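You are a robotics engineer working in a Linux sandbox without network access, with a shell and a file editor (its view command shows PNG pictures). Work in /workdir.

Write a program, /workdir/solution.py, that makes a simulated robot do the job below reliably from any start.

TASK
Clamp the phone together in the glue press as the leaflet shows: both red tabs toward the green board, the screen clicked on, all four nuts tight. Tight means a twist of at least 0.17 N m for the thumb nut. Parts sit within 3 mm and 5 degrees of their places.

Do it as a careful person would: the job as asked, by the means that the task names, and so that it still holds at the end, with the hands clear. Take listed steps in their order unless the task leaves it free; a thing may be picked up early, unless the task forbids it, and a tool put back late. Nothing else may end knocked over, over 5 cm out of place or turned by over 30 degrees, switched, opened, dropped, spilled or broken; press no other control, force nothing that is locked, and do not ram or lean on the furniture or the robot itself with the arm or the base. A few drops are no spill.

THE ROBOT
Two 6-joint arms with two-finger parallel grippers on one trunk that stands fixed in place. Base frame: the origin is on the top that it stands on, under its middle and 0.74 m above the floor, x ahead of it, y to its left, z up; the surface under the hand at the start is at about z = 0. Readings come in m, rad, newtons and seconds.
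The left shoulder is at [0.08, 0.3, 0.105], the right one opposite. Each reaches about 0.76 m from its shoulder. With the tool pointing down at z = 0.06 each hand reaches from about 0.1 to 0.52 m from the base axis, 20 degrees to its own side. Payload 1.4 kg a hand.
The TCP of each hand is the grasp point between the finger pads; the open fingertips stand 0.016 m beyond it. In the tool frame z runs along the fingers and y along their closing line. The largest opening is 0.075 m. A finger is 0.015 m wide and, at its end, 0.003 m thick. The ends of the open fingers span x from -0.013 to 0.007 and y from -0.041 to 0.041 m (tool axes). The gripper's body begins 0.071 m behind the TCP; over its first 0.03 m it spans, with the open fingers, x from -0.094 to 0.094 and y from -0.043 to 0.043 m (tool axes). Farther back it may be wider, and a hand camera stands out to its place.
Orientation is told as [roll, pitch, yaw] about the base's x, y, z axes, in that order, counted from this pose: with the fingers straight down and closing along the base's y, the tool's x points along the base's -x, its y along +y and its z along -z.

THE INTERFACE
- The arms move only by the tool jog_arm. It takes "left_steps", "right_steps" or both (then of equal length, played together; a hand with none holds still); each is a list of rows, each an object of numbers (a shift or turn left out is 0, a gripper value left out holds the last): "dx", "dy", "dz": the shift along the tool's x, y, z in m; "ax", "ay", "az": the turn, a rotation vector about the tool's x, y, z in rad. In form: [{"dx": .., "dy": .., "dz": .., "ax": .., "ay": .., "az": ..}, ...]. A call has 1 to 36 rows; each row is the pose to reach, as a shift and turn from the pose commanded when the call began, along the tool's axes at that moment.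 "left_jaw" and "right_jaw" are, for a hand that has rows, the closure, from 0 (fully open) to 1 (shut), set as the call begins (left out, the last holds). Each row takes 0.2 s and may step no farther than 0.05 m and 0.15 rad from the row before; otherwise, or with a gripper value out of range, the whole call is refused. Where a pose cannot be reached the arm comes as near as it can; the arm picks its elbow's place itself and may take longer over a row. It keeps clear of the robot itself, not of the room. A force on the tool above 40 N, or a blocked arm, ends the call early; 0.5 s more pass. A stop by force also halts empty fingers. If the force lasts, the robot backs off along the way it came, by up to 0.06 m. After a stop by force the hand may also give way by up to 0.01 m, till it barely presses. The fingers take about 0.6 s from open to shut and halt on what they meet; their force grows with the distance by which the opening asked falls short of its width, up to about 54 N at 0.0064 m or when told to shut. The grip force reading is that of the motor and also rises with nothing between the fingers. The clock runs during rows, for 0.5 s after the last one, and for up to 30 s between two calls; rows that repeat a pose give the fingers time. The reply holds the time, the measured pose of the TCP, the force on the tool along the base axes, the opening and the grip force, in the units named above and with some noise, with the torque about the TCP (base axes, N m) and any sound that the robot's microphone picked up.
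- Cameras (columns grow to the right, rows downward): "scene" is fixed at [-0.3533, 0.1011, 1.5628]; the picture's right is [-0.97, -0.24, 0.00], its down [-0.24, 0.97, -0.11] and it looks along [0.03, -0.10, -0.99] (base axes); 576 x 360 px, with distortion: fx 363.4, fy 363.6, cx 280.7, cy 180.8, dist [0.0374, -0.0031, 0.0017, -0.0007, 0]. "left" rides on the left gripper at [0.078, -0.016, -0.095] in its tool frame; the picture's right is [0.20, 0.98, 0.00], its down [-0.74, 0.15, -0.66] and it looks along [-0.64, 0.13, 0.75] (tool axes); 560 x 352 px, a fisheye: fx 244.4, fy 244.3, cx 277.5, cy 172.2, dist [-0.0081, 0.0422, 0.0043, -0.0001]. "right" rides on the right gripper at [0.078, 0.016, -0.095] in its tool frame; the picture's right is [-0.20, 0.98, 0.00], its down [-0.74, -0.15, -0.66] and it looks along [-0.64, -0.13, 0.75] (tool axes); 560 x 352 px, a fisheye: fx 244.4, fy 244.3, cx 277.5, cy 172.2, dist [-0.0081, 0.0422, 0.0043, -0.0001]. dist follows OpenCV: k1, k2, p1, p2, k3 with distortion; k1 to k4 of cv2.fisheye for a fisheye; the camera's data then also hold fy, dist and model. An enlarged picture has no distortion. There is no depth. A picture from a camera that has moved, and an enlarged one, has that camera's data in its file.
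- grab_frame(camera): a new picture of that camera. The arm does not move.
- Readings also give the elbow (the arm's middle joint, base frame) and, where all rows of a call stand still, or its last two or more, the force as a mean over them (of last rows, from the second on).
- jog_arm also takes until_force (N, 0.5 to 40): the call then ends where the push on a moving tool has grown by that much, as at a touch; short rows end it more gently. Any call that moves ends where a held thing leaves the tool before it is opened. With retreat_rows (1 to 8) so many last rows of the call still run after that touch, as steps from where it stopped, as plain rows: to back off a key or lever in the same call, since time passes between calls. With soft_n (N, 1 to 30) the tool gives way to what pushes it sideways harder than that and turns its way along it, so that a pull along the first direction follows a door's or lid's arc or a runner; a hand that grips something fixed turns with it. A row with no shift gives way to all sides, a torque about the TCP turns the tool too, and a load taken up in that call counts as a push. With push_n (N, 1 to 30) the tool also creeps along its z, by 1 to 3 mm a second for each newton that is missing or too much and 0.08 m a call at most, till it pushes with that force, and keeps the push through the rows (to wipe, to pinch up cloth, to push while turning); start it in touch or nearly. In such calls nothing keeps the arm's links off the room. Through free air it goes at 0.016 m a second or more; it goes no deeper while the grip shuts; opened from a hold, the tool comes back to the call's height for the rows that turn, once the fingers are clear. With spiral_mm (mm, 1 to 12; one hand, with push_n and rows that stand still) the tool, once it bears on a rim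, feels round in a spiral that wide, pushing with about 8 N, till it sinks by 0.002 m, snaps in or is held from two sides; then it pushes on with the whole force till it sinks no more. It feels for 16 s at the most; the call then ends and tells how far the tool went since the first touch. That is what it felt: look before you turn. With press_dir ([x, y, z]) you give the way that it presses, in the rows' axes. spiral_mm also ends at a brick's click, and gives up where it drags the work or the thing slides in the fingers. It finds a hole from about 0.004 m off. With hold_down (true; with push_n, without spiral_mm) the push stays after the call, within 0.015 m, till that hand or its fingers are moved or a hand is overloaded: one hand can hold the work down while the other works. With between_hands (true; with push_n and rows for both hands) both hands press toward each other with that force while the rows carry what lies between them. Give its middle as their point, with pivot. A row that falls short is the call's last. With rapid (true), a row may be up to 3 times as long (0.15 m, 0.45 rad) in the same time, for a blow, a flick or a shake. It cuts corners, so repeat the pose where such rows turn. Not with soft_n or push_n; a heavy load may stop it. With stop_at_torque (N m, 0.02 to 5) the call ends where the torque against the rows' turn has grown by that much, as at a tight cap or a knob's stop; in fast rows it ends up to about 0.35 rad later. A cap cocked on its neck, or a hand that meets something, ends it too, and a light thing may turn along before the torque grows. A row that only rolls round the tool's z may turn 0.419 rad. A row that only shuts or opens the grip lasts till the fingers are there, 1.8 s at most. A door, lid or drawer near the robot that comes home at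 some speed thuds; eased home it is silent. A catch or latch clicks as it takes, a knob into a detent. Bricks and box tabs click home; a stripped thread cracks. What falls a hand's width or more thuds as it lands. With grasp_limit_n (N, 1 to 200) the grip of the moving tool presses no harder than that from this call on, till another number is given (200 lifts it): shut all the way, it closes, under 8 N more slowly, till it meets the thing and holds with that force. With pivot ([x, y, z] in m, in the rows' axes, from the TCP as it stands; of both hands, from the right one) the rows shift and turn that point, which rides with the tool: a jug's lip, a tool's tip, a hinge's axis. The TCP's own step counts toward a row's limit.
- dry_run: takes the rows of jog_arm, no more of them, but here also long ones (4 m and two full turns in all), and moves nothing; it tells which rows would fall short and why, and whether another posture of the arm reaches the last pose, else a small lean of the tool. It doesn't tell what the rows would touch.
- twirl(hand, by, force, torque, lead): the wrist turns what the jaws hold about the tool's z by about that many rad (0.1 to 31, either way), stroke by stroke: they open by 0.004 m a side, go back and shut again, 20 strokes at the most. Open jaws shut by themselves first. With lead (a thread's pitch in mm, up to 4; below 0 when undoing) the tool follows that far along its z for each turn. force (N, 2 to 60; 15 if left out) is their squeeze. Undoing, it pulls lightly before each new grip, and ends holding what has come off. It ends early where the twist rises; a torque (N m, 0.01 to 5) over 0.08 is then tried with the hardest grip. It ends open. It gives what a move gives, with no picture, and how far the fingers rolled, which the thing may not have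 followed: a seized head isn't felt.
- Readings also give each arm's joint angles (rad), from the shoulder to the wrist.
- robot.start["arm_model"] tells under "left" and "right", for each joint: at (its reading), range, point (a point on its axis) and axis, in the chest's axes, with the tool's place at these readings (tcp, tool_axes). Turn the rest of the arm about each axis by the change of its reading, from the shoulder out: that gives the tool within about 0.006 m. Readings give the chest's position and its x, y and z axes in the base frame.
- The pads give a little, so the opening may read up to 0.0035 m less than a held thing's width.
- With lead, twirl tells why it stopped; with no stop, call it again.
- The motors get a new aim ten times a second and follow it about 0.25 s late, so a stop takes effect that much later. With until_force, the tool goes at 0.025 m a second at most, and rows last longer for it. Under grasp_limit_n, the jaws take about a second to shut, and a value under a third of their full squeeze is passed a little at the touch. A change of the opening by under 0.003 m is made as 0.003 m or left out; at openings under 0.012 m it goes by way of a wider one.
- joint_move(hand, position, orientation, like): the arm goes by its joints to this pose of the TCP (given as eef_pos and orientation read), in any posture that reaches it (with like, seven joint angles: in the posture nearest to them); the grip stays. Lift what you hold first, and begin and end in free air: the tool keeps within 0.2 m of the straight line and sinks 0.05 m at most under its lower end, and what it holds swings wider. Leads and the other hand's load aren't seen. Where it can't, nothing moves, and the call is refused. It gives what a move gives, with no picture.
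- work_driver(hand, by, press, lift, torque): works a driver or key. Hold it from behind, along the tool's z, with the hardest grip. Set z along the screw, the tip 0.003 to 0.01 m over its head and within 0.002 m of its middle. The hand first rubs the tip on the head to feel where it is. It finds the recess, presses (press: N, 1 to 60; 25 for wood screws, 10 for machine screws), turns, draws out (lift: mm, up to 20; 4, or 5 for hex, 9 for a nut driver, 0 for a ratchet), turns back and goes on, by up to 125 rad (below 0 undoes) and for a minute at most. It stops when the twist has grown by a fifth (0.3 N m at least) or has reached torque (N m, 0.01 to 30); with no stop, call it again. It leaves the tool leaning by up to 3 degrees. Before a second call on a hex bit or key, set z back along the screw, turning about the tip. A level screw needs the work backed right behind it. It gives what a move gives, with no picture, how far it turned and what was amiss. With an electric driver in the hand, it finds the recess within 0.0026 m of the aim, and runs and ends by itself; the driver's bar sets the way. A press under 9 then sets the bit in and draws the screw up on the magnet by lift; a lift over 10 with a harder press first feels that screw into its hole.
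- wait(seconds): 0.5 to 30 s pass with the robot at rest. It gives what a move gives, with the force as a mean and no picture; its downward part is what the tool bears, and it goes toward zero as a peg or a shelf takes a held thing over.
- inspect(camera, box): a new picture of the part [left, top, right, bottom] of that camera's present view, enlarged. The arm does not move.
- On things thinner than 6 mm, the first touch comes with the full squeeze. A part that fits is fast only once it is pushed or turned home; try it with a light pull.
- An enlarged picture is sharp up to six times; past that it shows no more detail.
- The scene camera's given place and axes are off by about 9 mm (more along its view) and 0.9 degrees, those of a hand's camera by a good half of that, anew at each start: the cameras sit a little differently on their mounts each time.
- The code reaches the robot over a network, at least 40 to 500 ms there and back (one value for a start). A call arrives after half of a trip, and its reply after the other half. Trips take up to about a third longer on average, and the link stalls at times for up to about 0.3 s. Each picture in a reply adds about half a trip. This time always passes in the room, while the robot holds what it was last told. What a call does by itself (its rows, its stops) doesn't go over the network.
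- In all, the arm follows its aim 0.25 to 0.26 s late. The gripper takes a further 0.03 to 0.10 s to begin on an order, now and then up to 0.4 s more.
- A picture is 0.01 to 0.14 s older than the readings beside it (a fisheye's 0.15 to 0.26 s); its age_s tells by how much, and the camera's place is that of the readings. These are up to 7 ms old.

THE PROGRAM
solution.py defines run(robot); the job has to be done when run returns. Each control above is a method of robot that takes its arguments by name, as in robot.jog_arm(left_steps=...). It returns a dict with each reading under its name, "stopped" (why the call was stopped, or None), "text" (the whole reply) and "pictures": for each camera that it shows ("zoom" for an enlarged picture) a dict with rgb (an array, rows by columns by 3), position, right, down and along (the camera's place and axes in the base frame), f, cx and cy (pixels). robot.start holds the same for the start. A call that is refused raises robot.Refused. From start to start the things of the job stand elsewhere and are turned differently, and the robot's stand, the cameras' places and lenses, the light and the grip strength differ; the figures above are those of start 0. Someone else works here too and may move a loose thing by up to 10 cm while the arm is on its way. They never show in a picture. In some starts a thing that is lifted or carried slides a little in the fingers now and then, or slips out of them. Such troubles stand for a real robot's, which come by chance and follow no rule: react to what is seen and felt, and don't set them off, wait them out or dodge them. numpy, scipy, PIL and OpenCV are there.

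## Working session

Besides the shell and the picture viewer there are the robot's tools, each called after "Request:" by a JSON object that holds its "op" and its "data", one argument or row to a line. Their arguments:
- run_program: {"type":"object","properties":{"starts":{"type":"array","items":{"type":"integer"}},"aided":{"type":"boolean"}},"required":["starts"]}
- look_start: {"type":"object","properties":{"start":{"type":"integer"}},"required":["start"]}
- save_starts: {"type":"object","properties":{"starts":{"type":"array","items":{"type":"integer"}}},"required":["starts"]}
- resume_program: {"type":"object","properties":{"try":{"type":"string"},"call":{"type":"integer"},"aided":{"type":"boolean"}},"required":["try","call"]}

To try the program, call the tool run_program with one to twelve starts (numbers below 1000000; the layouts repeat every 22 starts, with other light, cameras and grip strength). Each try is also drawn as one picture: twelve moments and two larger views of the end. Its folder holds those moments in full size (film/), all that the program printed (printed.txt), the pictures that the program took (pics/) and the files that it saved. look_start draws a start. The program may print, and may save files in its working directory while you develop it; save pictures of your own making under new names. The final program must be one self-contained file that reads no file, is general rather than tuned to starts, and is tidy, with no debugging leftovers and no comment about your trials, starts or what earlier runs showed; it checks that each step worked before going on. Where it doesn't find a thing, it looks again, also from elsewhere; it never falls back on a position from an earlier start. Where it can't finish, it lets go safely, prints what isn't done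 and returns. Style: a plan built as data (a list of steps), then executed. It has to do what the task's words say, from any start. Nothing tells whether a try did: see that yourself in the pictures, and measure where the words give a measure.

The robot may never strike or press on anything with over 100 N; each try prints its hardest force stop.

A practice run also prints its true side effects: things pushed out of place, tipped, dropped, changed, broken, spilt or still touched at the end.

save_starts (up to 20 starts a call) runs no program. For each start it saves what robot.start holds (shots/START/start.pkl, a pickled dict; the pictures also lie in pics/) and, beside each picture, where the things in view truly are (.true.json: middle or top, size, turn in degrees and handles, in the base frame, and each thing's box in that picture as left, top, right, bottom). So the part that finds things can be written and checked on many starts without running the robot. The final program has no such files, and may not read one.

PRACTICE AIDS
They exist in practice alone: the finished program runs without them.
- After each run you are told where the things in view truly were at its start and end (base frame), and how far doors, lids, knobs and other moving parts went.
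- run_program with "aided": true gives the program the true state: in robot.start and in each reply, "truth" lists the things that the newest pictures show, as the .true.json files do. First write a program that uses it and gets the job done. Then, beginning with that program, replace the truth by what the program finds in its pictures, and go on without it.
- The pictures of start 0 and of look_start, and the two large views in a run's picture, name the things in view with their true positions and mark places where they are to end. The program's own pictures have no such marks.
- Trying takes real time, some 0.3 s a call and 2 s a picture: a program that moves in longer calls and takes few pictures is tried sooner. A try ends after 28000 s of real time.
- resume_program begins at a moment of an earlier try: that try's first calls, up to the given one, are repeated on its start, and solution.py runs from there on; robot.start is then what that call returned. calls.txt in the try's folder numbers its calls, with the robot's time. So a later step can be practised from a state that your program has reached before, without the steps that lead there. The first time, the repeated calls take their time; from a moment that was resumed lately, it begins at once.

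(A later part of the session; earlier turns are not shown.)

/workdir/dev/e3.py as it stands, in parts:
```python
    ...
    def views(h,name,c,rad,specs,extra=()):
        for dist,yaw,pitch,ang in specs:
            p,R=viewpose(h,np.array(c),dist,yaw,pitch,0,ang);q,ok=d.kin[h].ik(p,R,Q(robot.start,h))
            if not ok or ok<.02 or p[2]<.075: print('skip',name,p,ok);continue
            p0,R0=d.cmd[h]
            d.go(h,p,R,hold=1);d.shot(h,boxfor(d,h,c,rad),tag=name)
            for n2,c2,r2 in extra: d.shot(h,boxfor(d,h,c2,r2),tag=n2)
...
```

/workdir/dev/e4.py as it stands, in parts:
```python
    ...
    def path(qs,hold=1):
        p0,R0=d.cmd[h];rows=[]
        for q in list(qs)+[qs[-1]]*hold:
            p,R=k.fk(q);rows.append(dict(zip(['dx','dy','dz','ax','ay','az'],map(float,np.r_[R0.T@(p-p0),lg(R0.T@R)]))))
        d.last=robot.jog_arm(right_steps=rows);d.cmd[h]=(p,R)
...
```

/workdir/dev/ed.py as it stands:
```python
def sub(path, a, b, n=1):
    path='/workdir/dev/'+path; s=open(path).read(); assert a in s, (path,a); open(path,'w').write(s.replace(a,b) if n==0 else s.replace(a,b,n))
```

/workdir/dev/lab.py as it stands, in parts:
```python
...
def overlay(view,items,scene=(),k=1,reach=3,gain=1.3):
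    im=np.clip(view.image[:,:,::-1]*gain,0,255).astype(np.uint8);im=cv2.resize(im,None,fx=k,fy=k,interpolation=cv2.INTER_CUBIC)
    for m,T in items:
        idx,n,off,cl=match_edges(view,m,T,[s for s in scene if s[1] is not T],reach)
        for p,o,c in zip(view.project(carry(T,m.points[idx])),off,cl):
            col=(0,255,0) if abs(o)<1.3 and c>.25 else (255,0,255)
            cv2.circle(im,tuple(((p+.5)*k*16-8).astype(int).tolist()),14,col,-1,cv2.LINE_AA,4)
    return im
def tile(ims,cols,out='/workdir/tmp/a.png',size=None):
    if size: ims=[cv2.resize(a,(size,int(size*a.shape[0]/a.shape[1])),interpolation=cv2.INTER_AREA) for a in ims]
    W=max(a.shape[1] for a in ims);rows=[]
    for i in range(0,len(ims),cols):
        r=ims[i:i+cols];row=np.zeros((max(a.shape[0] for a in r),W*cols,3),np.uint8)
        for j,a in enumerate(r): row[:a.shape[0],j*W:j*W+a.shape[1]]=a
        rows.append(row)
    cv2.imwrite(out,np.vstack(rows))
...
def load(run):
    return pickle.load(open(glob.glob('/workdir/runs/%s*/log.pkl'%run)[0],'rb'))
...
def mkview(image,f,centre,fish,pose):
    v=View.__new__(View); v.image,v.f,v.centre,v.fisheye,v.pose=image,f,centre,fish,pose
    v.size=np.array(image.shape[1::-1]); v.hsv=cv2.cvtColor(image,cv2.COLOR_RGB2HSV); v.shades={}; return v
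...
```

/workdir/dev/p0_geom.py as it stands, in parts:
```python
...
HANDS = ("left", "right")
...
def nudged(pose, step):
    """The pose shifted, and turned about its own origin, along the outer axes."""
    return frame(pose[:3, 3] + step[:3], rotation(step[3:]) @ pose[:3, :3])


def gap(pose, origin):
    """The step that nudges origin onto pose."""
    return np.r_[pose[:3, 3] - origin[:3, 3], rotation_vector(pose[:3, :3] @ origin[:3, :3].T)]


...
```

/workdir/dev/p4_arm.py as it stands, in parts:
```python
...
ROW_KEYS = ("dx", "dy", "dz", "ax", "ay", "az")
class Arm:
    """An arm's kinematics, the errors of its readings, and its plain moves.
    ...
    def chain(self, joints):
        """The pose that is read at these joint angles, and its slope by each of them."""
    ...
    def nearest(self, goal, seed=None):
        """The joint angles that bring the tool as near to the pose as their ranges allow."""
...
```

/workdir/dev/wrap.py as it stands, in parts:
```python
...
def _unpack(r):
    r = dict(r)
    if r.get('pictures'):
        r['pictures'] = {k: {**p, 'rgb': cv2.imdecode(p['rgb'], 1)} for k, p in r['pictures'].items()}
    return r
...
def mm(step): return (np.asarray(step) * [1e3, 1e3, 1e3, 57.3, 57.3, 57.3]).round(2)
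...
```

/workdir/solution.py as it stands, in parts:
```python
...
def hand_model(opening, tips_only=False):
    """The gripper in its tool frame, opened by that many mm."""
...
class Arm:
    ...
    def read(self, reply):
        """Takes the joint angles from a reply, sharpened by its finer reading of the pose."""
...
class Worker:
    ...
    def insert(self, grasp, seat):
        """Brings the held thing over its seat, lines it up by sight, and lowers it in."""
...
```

View /workdir/runs/010_start0/film.png

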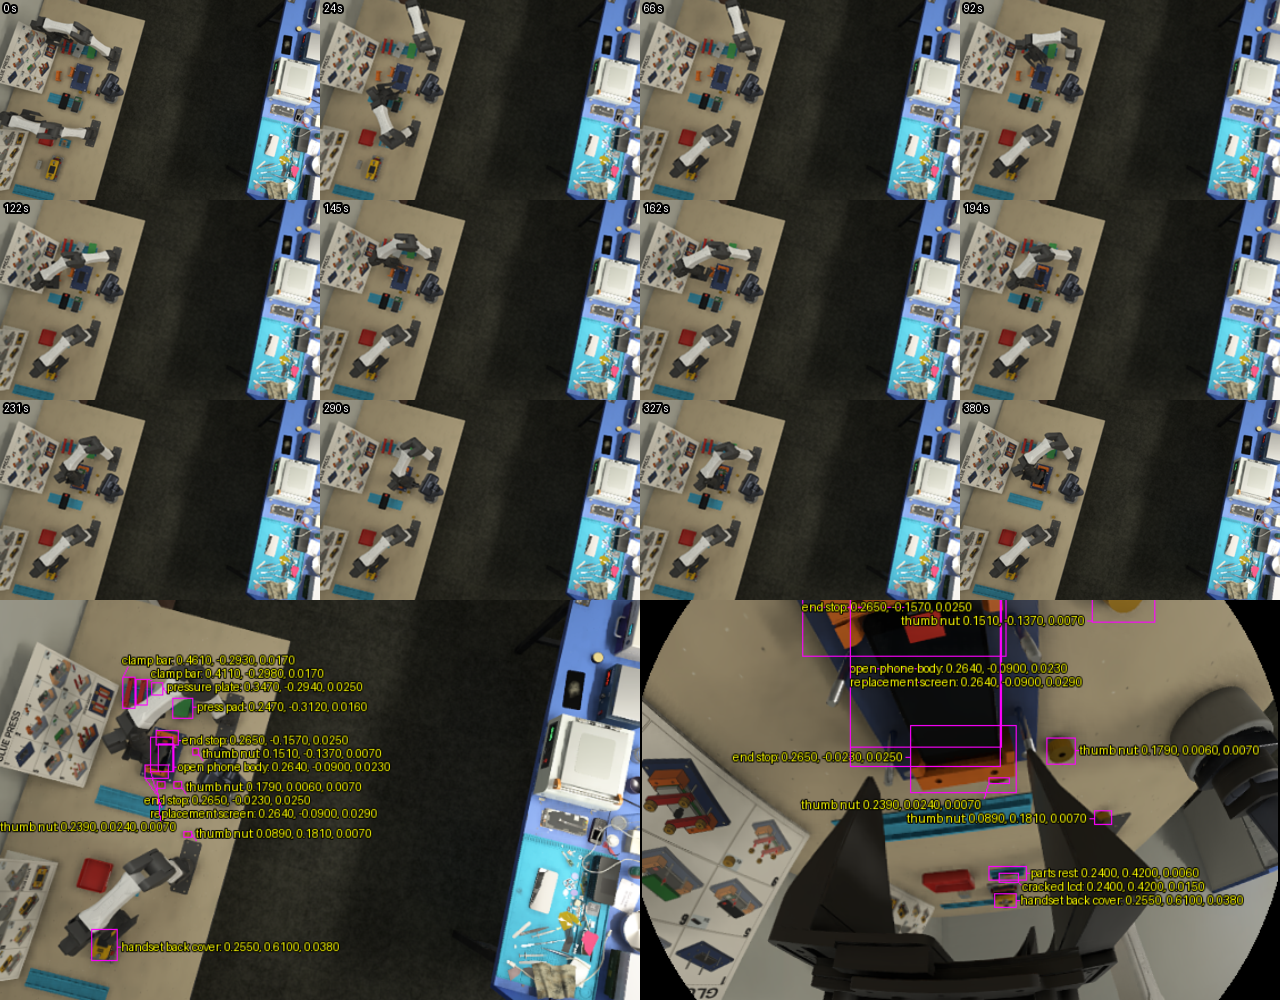

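```bash
cd /workdir && cat >> dev/lab.py <<'EOF'
def record(run,exp,upto=None,quiet=True,src=None):
    """replays a run with its own solution.py and records the fits in enlarged pictures"""
    d=glob.glob('/workdir/runs/%s*/'%run)[0]; g={'__name__':'x'}
    exec(compile(open(src or d+'solution.py').read(),'sol','exec'),g)
    rec=[]; orig=g['fit_pose']
    def fp(views,model,start,spread,scene=(),reaches=(12,6,3,2),expected=None):
        f=orig(views,model,start,spread,scene,reaches,expected); v=views[0]
        if len(views)==1 and v.fisheye is None and g['ROBOT'].t>0:
            nm=lambda m:next((k for k,x in g.items() if isinstance(x,g['Kind']) and x.model is m),None)
            rec.append(dict(n=len(g['ROBOT'].log)-1,kind=nm(model),caller=[fr.name for fr in __import__('traceback').extract_stack()[-4:-1]],start=start,pose=f.pose,spread=spread,reaches=reaches,support=f.support,count=f.count,
                 view=(v.image.astype(np.float16),v.f,v.centre,v.fisheye,v.pose),opening=[a.opening for a in g['W'].bench.arms if not a.parked][:1],fingers=v.riders[0][1] if v.riders else None,scene=[(nm(m),T) for m,T in scene]))
        return f
    g['fit_pose']=fp
    if quiet: g['say']=lambda *a:None
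    log=load(run); g['logged_run'](None,g['job'],old=log[:upto] if upto else log)
    pickle.dump(rec,open('/workdir/tmp/rec_%s.pkl'%run,'wb')); return g
def recs(run):
    out=[]
    for r in pickle.load(open('/workdir/tmp/rec_%s.pkl'%run,'rb')):
        if r['kind'] is None: continue
        v=mkview(r['view'][0].astype(np.float32),*r['view'][1:]); v.riders=[(hand_model(round(r['opening'][0]*1e3)),r['fingers'])] if r['fingers'] is not None else ()
        r['v']=v; r['K']=globals()[r['kind']]; r['sc']=[(globals()[k].model,T) for k,T in r['scene'] if k]; r['who']=next((c for c in r['caller'][::-1] if c not in('refit','<listcomp>','<genexpr>')),''); out.append(r)
    return out
EOF
cat > dev/rec.py <<'EOF'
import sys; sys.path.insert(0,'/workdir/dev'); from lab import *
record(sys.argv[1],None)
EOF
(OMP_NUM_THREADS=1 python dev/rec.py 010_start0 & OMP_NUM_THREADS=1 python dev/rec.py 010_start12; wait)
cat > tmp/t8.py <<'EOF'
import sys; sys.path.insert(0,'/workdir/dev'); from lab import *; import lab
ims=[]
for run in sys.argv[2:]:
  for r in recs(run):
    if r['kind'] in sys.argv[1].split(','):
        im=overlay(r['v'],[(r['K'].model,r['pose'])],r['sc'],gain=1.3); cv2.putText(im,'%s #%d %s %.2f'%(run,r['n'],r['who'],r['support']),(5,15),0,.5,(0,255,255)); ims.append(im)
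tile(ims,3)
EOF
python tmp/t8.py STOP 010_start0 010_start12
```

```text
(no output)
```

View /workdir/tmp/a.png

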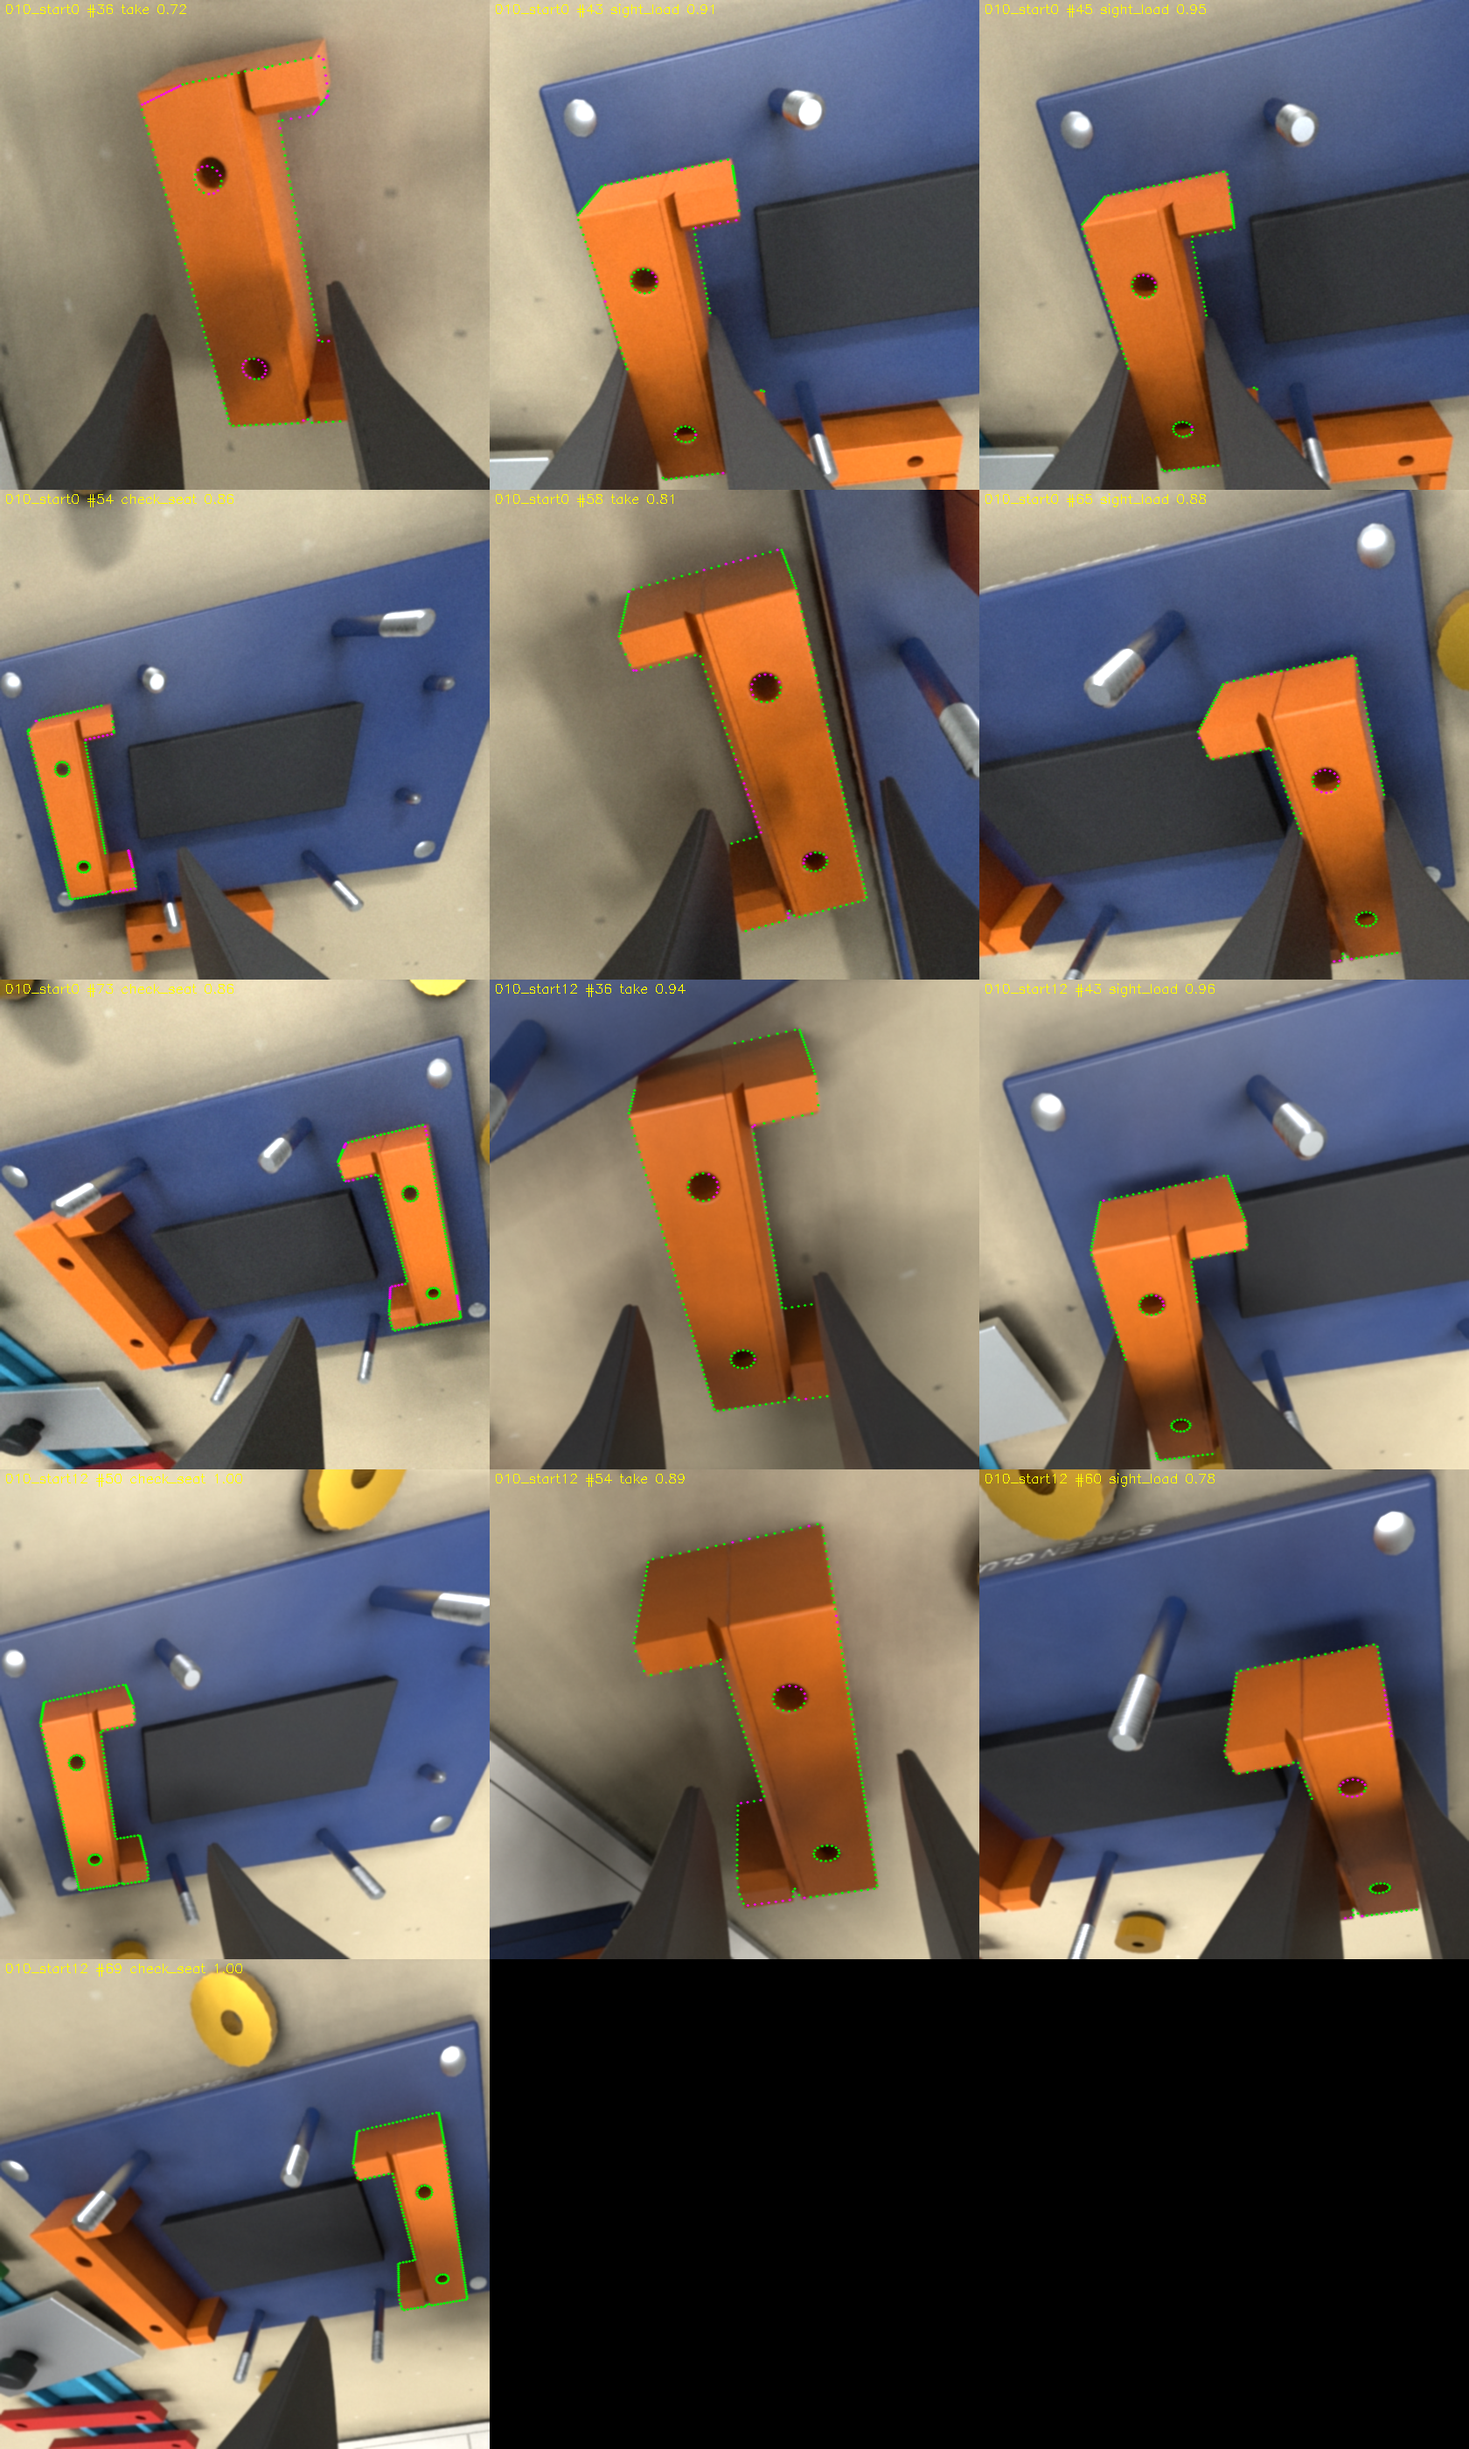

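```bash
cd /workdir && cat > tmp/t9.py <<'EOF'
import sys; sys.path.insert(0,'/workdir/dev'); from lab import *; import lab
log=load(sys.argv[1])
class R: start=lab._unpack(log[0][2])
print(R.start['text'][:10] if 'text' in R.start else '')
arms={h:Arm(R,h) for h in HANDS}
for n,(name,kw,r,t) in enumerate(log):
    if name!='jog_arm': continue
    h='left' if 'left_steps' in kw else 'right'; a=arms[h]; q0=a.joints.copy()
    s=kw[h+'_steps'][-1]; prev=a.command; a.command=a.command@nudged(np.eye(4),np.array([s.get(k,0) for k in ROW_KEYS])); a.read(r)
    qc=a.nearest(a.command,a.joints)
    if int(sys.argv[2])<=n<=int(sys.argv[3]): print(n,h[0],'%2d'%len(kw[h+'_steps']),'moved',((a.joints-q0)*1e3).round().astype(int),'\tcmd-read',((qc-a.joints)*1e3).round(1),'\t',lab.mm(gap(a.command,a.chain(a.joints)[0])).round(1),r[h+'_contact_force'])
EOF
python tmp/t9.py 010_start0 30 145
```

```text
t: 0.0
lef
30 r 25 moved [  191   294  -359   243   134 -2653] 	cmd-read [ -3.5   2.6   0.    3.2   4.3 -10.9] 	 [ 0.6 -1.6 -0.7 -0.3  0.   0.4] [-1.9, -1.0, -1.7]
33 r  8 moved [  24  447 -359 -383 -122  498] 	cmd-read [ -2.6  12.6 -18.1   2.  -11.6   4.5] 	 [ 2.7  2.5  0.4  0.7  0.2 -0.2] [-2.6, -2.4, -1.2]
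35 r 12 moved [ 242  330 -292  213  618  221] 	cmd-read [ -3.4   4.4 -10.5   4.1   9.8   6.3] 	 [ 2.6 -1.6  1.3 -0.3 -0.5 -0.6] [-0.5, -0.2, 0.2]
37 r  5 moved [-28  38 -56  35 -49 -37] 	cmd-read [-2.7  2.  -3.4  6.7 -9.8 -7.9] 	 [-0.7 -0.4 -0.5  0.2  0.6  0.3] [-4.2, -3.5, 0.1]
38 r  8 moved [  7   3  75 -75   9   7] 	cmd-read [ -2.3   2.4  10.3 -19.9  -7.    4.9] 	 [ 1.   1.1 -4.3  0.6 -0.1 -0.4] [3.4, 1.8, 8.3]
39 r  3 moved [-4 -1 -1  0 -3 -5] 	cmd-read [ -2.   -3.8  11.  -20.3 -15.2  -6.3] 	 [ 0.9  2.6 -2.2  1.1  0.1  0.2] [-1.4, -0.4, 1.7]
40 r  2 moved [ 1 -2 -1 -1 -5 -2] 	cmd-read [ -2.9  -1.9  12.3 -19.6 -10.2  -4.6] 	 [ 1.   1.2 -3.   0.8  0.   0.1] [-2.4, -2.3, 1.1]
41 r  6 moved [  1  -7 -38  47   1   2] 	cmd-read [-1.4 -1.7 -4.1  4.2 -1.  -2.2] 	 [ 0.4 -0.3  1.7  0.1 -0.   0. ] [-0.9, -1.2, -1.9]
42 r 26 moved [-266 -609  855  -87 -212 1507] 	cmd-read [ 0.2  6.9  1.  -7.5 -7.2  6. ] 	 [ 0.5  1.9 -2.1  0.3  0.2 -0.4] [-0.1, -0.2, 1.0]
44 r  4 moved [ 19 -11  28 -38  32  28] 	cmd-read [-0.2 -1.9  3.8 -8.4  8.3  6.7] 	 [ 1.5 -0.6 -1.  -0.3 -0.6 -0.3] [2.8, 0.9, 0.0]
46 r 15 moved [  6   4  14 -23   8   5] 	cmd-read [-1.1 -0.3 -1.4  3.4 -0.7 -3.4] 	 [-0.2 -0.4  0.6  0.   0.1  0.1] [1.3, 0.2, -0.5]
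47 r 15 moved [-1  1 -2  2  3 -6] 	cmd-read [-0.5 -1.5  0.1  3.1 -4.1  0.8] 	 [-0.8  0.2  0.6  0.2  0.2 -0.1] [1.5, -0.4, -0.3]
48 r 15 moved [ 2 -4  9 -4 -3  3] 	cmd-read [-2.3  1.9 -8.5  8.1 -3.1 -1.4] 	 [ 0.7  0.2  1.6  0.1  0.2 -0.1] [1.9, 0.9, 0.0]
49 r  6 moved [ -3   8  13 -24  -1  -1] 	cmd-read [-2.5  9.7 -3.8 -0.8 -7.2 -5.7] 	 [ 0.5  0.7 -1.5  0.3  0.5  0.1] [-0.8, 0.3, 0.1]
50 r  6 moved [  1  15  15 -23   1   1] 	cmd-read [-0.3  2.7 -3.3 -1.4 -1.6 -3.4] 	 [ 1.   0.6 -0.1  0.2 -0.   0.2] [-2.5, -2.2, 0.8]
51 r  2 moved [ 2  1 -4  1  0  0] 	cmd-read [-2.1  1.8  0.4 -2.1 -1.7 -3.5] 	 [ 0.4 -0.2 -0.6  0.1  0.1  0.1] [-2.3, -1.7, 0.3]
52 r  7 moved [ -3 -31 -68 102   0  -2] 	cmd-read [ 0.9 -1.2 -5.3  4.4 -2.9 -0.3] 	 [ 0.2  0.9  1.6  0.2 -0.   0. ] [0.2, 0.5, -1.4]
53 r  5 moved [  -1  -27 -121  153    0    0] 	cmd-read [-1.9 -2.9 -7.3  5.7 -2.5 -2.2] 	 [ 0.6  0.2  2.4  0.3 -0.2 -0. ] [-0.3, 0.3, -1.3]
55 r 16 moved [  171   325  -476   148   -65 -1410] 	cmd-read [-2.   1.4 -1.5  3.9 -6.4 -7.6] 	 [-0.4 -0.1 -0.1  0.2  0.4  0.3] [-2.0, -2.1, -0.4]
57 r  6 moved [   3   -9  210 -221    7   14] 	cmd-read [-1.6 -8.2  5.1 -4.5  5.7  2.2] 	 [ 0.9 -1.2  1.6 -0.  -0.6 -0.2] [0.4, 0.5, -0.2]
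59 r  4 moved [ 8  8 -1 -3 12  2] 	cmd-read [-1.7  0.6  7.  -7.7 11.9  5.6] 	 [ 1.2 -2.2 -1.6 -0.6 -0.4 -0.3] [-2.5, -1.6, -0.7]
60 r  8 moved [ -5  17  63 -78   6  -1] 	cmd-read [ -1.1   4.4   5.1 -11.6   6.4  -6.1] 	 [ 1.8 -0.6 -2.9 -0.2 -0.3  0.3] [-0.2, -0.3, 0.7]
61 r  3 moved [  3  -3  11 -11  -3   0] 	cmd-read [-0.2  0.5 -6.2 -0.9 -3.2 -3.4] 	 [ 1.5  1.6  0.9  0.4 -0.2  0.2] [1.5, 1.3, 0.0]
62 r  2 moved [ 1 -6 -1 -1  3 -2] 	cmd-read [-1.3  6.2 -5.4  0.5 -6.1 -1.7] 	 [ 0.5  1.1 -1.1  0.2  0.3 -0. ] [0.5, 0.5, -0.1]
63 r  6 moved [ -2 -10 -35  49   0  -1] 	cmd-read [-0.3 -4.2 -7.   8.3 -2.9 -0.4] 	 [ 0.   0.5  3.1  0.2 -0.  -0. ] [0.0, 0.0, -1.6]
64 r 24 moved [ 184  -70   25  -59   58 1757] 	cmd-read [-1.7  3.3  3.2 -4.2  3.8  4.1] 	 [ 0.9 -0.6 -2.  -0.2 -0.1 -0.3] [0.3, 0.2, 1.1]
66 r 15 moved [  4 -14  35 -40  -3   1] 	cmd-read [-3.3  0.7  0.2  2.1 -3.   1.3] 	 [ 0.2 -0.7 -0.1 -0.   0.2 -0.3] [0.8, 1.6, -0.5]
67 r 15 moved [-3  3  5 -4 -3  2] 	cmd-read [-1.5 -2.2  1.9  1.9 -0.1  1.5] 	 [-0.2 -0.9  0.3 -0.1  0.1 -0.2] [-0.2, 0.1, -0.8]
68 r  6 moved [  2   9  20 -25   0   0] 	cmd-read [-0.6 -0.9  8.2 -9.5 10.4  3.9] 	 [ 1.4 -1.2 -2.1 -0.3 -0.5 -0.3] [-0.1, -0.8, -0.2]
69 r  5 moved [  0   4  15 -18   2   1] 	cmd-read [ -2.3  -2.1  10.3 -13.9   8.3   2.1] 	 [ 1.9 -1.  -2.2 -0.1 -0.6 -0.3] [0.9, -0.3, 3.8]
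70 r  2 moved [-1 -1  0  0 -2  0] 	cmd-read [ -1.3  -1.5  10.3 -14.1  10.4   2.2] 	 [ 1.9 -1.  -2.4 -0.2 -0.6 -0.2] [0.5, -0.3, 0.4]
71 r  7 moved [ -1 -19 -68  90   0  -2] 	cmd-read [-1.9 -4.5 -4.6  8.6 -1.9  1.6] 	 [-0.1 -0.6  2.8  0.1  0.1 -0.2] [1.4, 1.1, -0.8]
72 r  5 moved [  -2   -7 -126  141    0    0] 	cmd-read [ -1.3 -10.7   6.1  -0.4  -1.6   0.2] 	 [-0.7 -1.1  2.2  0.3 -0.1 -0.1] [0.3, 0.3, -0.4]
74 r 15 moved [  326   424  -699   126   -86 -1211] 	cmd-read [ -3.4   8.6 -23.8  15.2  -9.6 -10.7] 	 [0.6 0.5 2.  0.2 0.4 0.5] [1.5, 3.5, 1.8]
76 r  6 moved [  16  -39  274 -241   35    3] 	cmd-read [-1.9 -1.1 -5.3 -3.4  8.6  1. ] 	 [ 2.9  1.2  1.9  0.3 -0.7 -0.2] [2.1, 5.2, -0.7]
78 r  3 moved [  1  -2  17 -15   7   0] 	cmd-read [-0.8 -2.6 -3.5 -3.3  7.2 -3.9] 	 [ 2.3  1.1  2.1  0.4 -0.6  0.1] [2.5, 4.1, -0.1]
79 r  5 moved [ -1   0  36 -38  -2   0] 	cmd-read [-0.2  6.6 -1.4 -5.1 -1.9 -2.3] 	 [ 0.3  1.1 -2.6  0.   0.1  0.1] [-0.8, -0.6, 0.8]
80 r  3 moved [  2   4 -13   2   4   0] 	cmd-read [-0.8  3.1  5.6 -1.1  5.4 -3.4] 	 [ 0.8 -1.8 -2.7 -0.5 -0.2  0.1] [0.6, 0.6, 0.2]
81 r  2 moved [ 0  2 -3  2 -1  0] 	cmd-read [-1.1  0.7  8.9 -3.5  6.  -3.5] 	 [ 1.  -1.9 -2.5 -0.4 -0.2  0.1] [-1.4, -4.8, -0.1]
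82 r  6 moved [ -1  -3 -40  45   0   0] 	cmd-read [ -1.9   1.5 -11.   12.5  -2.3   1.3] 	 [ 0.2 -0.6  2.1 -0.1  0.2 -0.2] [-0.9, -1.0, -2.4]
83 r 17 moved [-350 -675  916 -195  -47 -354] 	cmd-read [ 0.8  7.5 -5.3 -3.1  0.2 -5.3] 	 [ 1.5  1.7 -0.8  0.  -0.1  0.4] [0.6, 1.1, -0.1]
85 r 15 moved [  3  -4  18 -21  -7  -2] 	cmd-read [-2.2  2.4 -8.4  4.5  1.  -3.7] 	 [ 1.7  0.4  1.4  0.  -0.1  0.1] [-1.6, -1.5, -1.1]
86 r 15 moved [ -2   6 -20   6   0  -9] 	cmd-read [-0.3 -1.4  4.6 -0.2  3.7 -0. ] 	 [-0.3 -1.4 -0.7 -0.3 -0.  -0. ] [0.4, -0.4, -0.6]
87 r 15 moved [-2 -6 20 -6  6 -3] 	cmd-read [ 3.7  1.8 -4.   1.5  0.5  6.1] 	 [-0.4  1.3  0.5  0.  -0.  -0.1] [0.0, -1.0, -1.5]
88 r  6 moved [ 11  11  18 -31  -2  12] 	cmd-read [-1.4  5.8 -1.8 -5.8 -9.9  8.2] 	 [-0.2  2.1 -1.3  0.4  0.4 -0.5] [0.6, -0.2, 0.6]
89 r  9 moved [ -4  17  38 -54   2  -1] 	cmd-read [-1.1  4.6 -0.4 -6.8 -5.3 -6.7] 	 [ 0.9  1.5 -1.3  0.3  0.1  0.4] [0.3, 0.7, 2.5]
90 r  2 moved [-3  0  6 -6  0 -5] 	cmd-read [ 1.7  4.8 -6.1 -0.9 -5.3 -1.8] 	 [0.3 2.4 0.  0.3 0.1 0.2] [-0.4, 1.5, 0.0]
91 r  4 moved [  2 -15 -34  50   1   1] 	cmd-read [ 0.7 -1.3 -4.1  3.5 -0.6  3.9] 	 [-0.1  0.6  1.3  0.1 -0.  -0.2] [-1.3, -0.1, -1.0]
92 r  6 moved [   0  -31 -166  197    0   -2] 	cmd-read [ 2.6 -5.8  3.6  2.2  0.9  6. ] 	 [-1.7 -0.7  0.7 -0.   0.  -0.2] [0.0, 0.4, -1.9]
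94 r  9 moved [ 591  171 -187  150  128  648] 	cmd-read [-2.5 -8.9 17.5 -5.   9.6  1.6] 	 [ 1.8 -3.6 -1.3 -0.3 -0.5 -0.2] [-0.1, -2.9, -0.3]
96 r  7 moved [ -20   20  271 -327  -16  -19] 	cmd-read [ 2.6  1.8  5.9 -9.6 -8.7 -2.9] 	 [-2.   0.6 -2.1  0.2  0.5  0.3] [-0.4, 1.1, 0.0]
98 r  3 moved [ 2  2 -2 -1 -4  3] 	cmd-read [  3.   -5.3  10.6 -12.6  -9.5  13.1] 	 [-3.   0.4 -1.2  0.5  0.5 -0.6] [0.0, -0.6, 0.0]
99 r  5 moved [ -1  12  23 -30   2   2] 	cmd-read [  2.4   5.    7.3 -15.2   0.2  10. ] 	 [-1.   0.9 -3.4  0.2 -0.  -0.4] [0.5, 3.7, 9.7]
100 r  3 moved [ 3 -5  5 -5 -1 -1] 	cmd-read [  1.1   1.5   2.2 -10.1  -6.1   1.4] 	 [-1.1  1.8 -1.3  0.4  0.3 -0. ] [1.8, 3.0, 5.1]
101 r  2 moved [  1   0   0   0 -10   3] 	cmd-read [ 0.   1.   2.3 -9.9  4.2 -1.5] 	 [ 1.   1.4 -1.1  0.3 -0.3  0.1] [1.5, 2.3, 4.4]
102 r  6 moved [ -1  -8 -43  53   0   0] 	cmd-read [ 1.8 -9.1  3.4  2.9  0.3  2.6] 	 [-0.8 -1.1  1.9  0.2 -0.  -0. ] [0.5, 0.7, -1.8]
103 r 23 moved [-360 -191  237  -24   -1 1129] 	cmd-read [-4.3  0.8  6.3 -9.2  3.7 -2.2] 	 [ 1.6 -0.8 -1.9 -0.  -0.2 -0.1] [-0.3, -0.6, 0.9]
104 r  7 moved [ -1  17  33 -49   6  -1] 	cmd-read [ -5.7   1.8   2.4  -7.5   7.7 -10.6] 	 [ 2.9 -1.  -1.4 -0.1 -0.5  0.3] [-0.7, -1.0, 0.9]
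105 r  2 moved [ 0 -2  5 -4  1 -2] 	cmd-read [-5.7  3.4 -2.6 -3.1  7.1 -8.7] 	 [ 3.1 -0.3 -0.6 -0.1 -0.4  0.2] [0.5, 1.4, 0.5]
106 r  4 moved [  5 -13 -28  43  -2   1] 	cmd-read [-1.9 -5.  -3.9  6.6  1.8  3.7] 	 [ 0.8 -0.   2.1  0.1 -0.2 -0.3] [-0.2, 0.5, -2.2]
107 r 32 moved [  326  -201   -89   286     4 -2815] 	cmd-read [ -7.9  -1.6  -1.5  -0.9   5.  -14.4] 	 [ 2.8  0.4  1.   0.2 -0.3  0.4] [-0.2, -0.7, -1.0]
109 r  7 moved [  14   74  223 -300   15   12] 	cmd-read [  0.8   5.3   1.  -10.4   9.    7.5] 	 [ 1.6  1.2 -0.9  0.2 -0.6 -0.4] [0.1, 0.6, -0.5]
111 r  4 moved [-15  19  -3  -6 -17 -12] 	cmd-read [-0.1  0.  -0.1 -4.1 -8.  -5.9] 	 [-1.1  1.5 -0.3  0.3  0.4  0.3] [-2.3, -1.9, -0.1]
112 r  4 moved [  1   8  20 -24   3   0] 	cmd-read [  1.2   7.6   3.5 -17.8   8.7  -5.5] 	 [ 1.5  2.4 -2.1  0.3 -0.6  0.4] [-1.4, 0.2, 8.4]
113 r  3 moved [ 2 -4  4 -6 -2  0] 	cmd-read [ -1.3   4.3  -0.5 -12.2  -1.5  -5.4] 	 [ 0.6  2.8 -0.9  0.5  0.   0.2] [0.2, 0.3, 5.0]
114 r  2 moved [  3   1   0 -10   2   0] 	cmd-read [-4.1  3.  -0.4 -2.  -3.1 -5.7] 	 [ 0.6  0.3 -0.8 -0.   0.2  0.1] [-0.2, 0.2, 2.3]
115 r  6 moved [  5 -16 -37  54   0   0] 	cmd-read [-3.5 -4.4 -3.7  7.4  0.   3.2] 	 [ 0.8 -0.7  1.9  0.  -0.  -0.4] [-0.4, 0.2, -1.4]
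116 r 23 moved [-467  308 -446  151    0 1136] 	cmd-read [-2.4  4.1 -0.5 -4.9  1.   1.5] 	 [ 1.3  0.3 -1.2  0.  -0.1 -0.2] [0.1, 0.0, 0.6]
118 r 15 moved [  3   9  10 -10  14   9] 	cmd-read [ 0.3  5.7 -6.4  1.7 -0.5  1.2] 	 [ 0.6  1.1 -0.2 -0.   0.  -0. ] [0.0, 1.4, -1.1]
119 r 15 moved [ 1  6 -6  2  0  4] 	cmd-read [-1.9  1.9 -1.3 -1.  -0.9 -4.5] 	 [ 0.8  0.1 -0.3  0.   0.   0.2] [0.2, -0.5, -0.5]
120 r 15 moved [-5 -1  3 -3 -1 -9] 	cmd-read [ 1.1  1.7 -1.3 -0.3  0.3  0.2] 	 [-0.   0.5 -0.2 -0.  -0.   0. ] [0.0, 0.1, 0.8]
121 r  6 moved [  2  12  20 -29   2   1] 	cmd-read [ 1.7  2.1  1.2 -4.7  3.3  7.5] 	 [ 0.1  0.5 -0.9 -0.  -0.2 -0.3] [2.0, 2.0, 6.4]
122 r  2 moved [ 0 -2  0  0  2 -1] 	cmd-read [ 1.9  3.7  1.6 -4.8  1.8  8.7] 	 [-0.4  0.5 -1.5 -0.1 -0.1 -0.4] [-0.3, -0.9, 0.7]
123 r  4 moved [ -3  -4 -32  42   0  -1] 	cmd-read [ 2.8 -8.3  1.3  1.8 -0.4 -1.2] 	 [-0.8  0.3  2.2  0.3 -0.2  0.2] [0.2, 1.3, -0.7]
124 r  6 moved [  -1  -34 -164  201   -6    1] 	cmd-read [ 0.2 -2.1 -0.3 -0.1  5.7 -4. ] 	 [ 1.  -0.4  0.8 -0.1 -0.3  0.2] [0.6, 1.6, -1.2]
126 r 11 moved [   60   651 -1052    87  -191    90] 	cmd-read [ -2.2 -17.4  40.  -14.9  -7.1   4.3] 	 [-1.8 -2.4 -2.  -0.3  0.7 -0.2] [-3.6, -5.0, -1.0]
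128 r  6 moved [   4  -56  341 -259    9    1] 	cmd-read [ -2.1 -10.2  11.7 -16.8   9.2  -1.7] 	 [ 3.4  0.3  2.1  0.4 -0.9 -0.2] [3.0, 5.7, 0.7]
130 r  3 moved [ -3 -22  52 -41  -2  -5] 	cmd-read [-2.9 -1.3 -8.2  0.9 -0.9 -7.3] 	 [ 2.4  0.8  2.9  0.4 -0.4  0.2] [4.1, 4.7, -0.1]
131 r  4 moved [  2   1  26 -30   2   3] 	cmd-read [-3.5  3.  -1.7 -2.8  8.8  3.7] 	 [ 3.  -1.  -0.9 -0.2 -0.4 -0.5] [-2.0, -2.5, -0.2]
132 r  3 moved [ 1 -1  0  1  0 -1] 	cmd-read [-5.2  0.8 -4.   9.8 -1.9 -7.3] 	 [ 1.4 -2.4  0.5 -0.3  0.2  0.1] [-0.2, 1.2, -0.5]
133 r  2 moved [-2  1 -9 11  0  0] 	cmd-read [-3.3 -0.6  4.9 -1.  -1.5 -7.1] 	 [ 1.  -1.5 -1.  -0.1  0.   0.2] [1.1, 1.0, 0.4]
134 r  6 moved [  2   5 -61  58   0   0] 	cmd-read [-2.4  2.3  2.6  0.5 -1.1 -1.7] 	 [ 0.4 -1.3 -1.8 -0.2  0.2 -0. ] [-1.1, -2.2, -0.8]
135 r 19 moved [-214 -833 1135 -247  -48 -217] 	cmd-read [-0.1  0.6 -3.5 -3.2 -2.8 -4.5] 	 [ 1.2  1.6  0.8  0.4 -0.2  0.3] [1.5, 2.4, 0.7]
137 r 15 moved [  1   3   5 -15  -6  -3] 	cmd-read [-1.  -2.   2.9 -2.3 -1.3 -2.5] 	 [-0.  -0.2 -0.2  0.1 -0.   0.1] [-2.3, -0.6, -1.3]
138 r 15 moved [ 1 -8  6  1 -1  0] 	cmd-read [-2.8  4.4 -0.7 -3.7 -0.4 -2.9] 	 [ 1.3  0.1 -0.9  0.  -0.   0. ] [-0.4, -1.5, -0.5]
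139 r 15 moved [-7  4  1 -3  0 -7] 	cmd-read [ 2.5  3.1 -2.5 -2.6  0.2  3.3] 	 [ 0.3  1.4 -0.1  0.1 -0.  -0. ] [-1.0, -1.1, -1.7]
140 r  6 moved [  5  13  18 -32   0   9] 	cmd-read [  2.3   3.1   5.1 -10.5   4.8   6.4] 	 [ 0.4  0.4 -2.  -0.1 -0.2 -0.3] [0.4, -0.8, -0.1]
141 r  5 moved [ -2   5  18 -21   0  -2] 	cmd-read [  1.6   5.2   3.9 -12.4   3.5  -7.5] 	 [ 1.4  0.9 -2.2 -0.  -0.4  0.5] [0.2, 0.2, 5.2]
142 r  2 moved [ 0 -1 -1  1  0  0] 	cmd-read [  1.6   5.7   4.6 -13.    3.4  -7.9] 	 [ 1.4  0.8 -2.5 -0.  -0.4  0.5] [0.5, 0.3, 0.5]
143 r  4 moved [  2  -7 -33  40   0   0] 	cmd-read [-0.9 -5.   0.7  3.2 -0.4  0.7] 	 [-0.4 -0.7  1.1  0.1 -0.  -0.1] [-1.2, 0.0, -1.5]
144 r  6 moved [   0  -32 -143  175   -1   -2] 	cmd-read [-0.  -1.4 -8.4  9.2  0.1  1. ] 	 [-0.  -0.   2.5  0.  -0.  -0.1] [-0.3, 0.3, -2.2]
```

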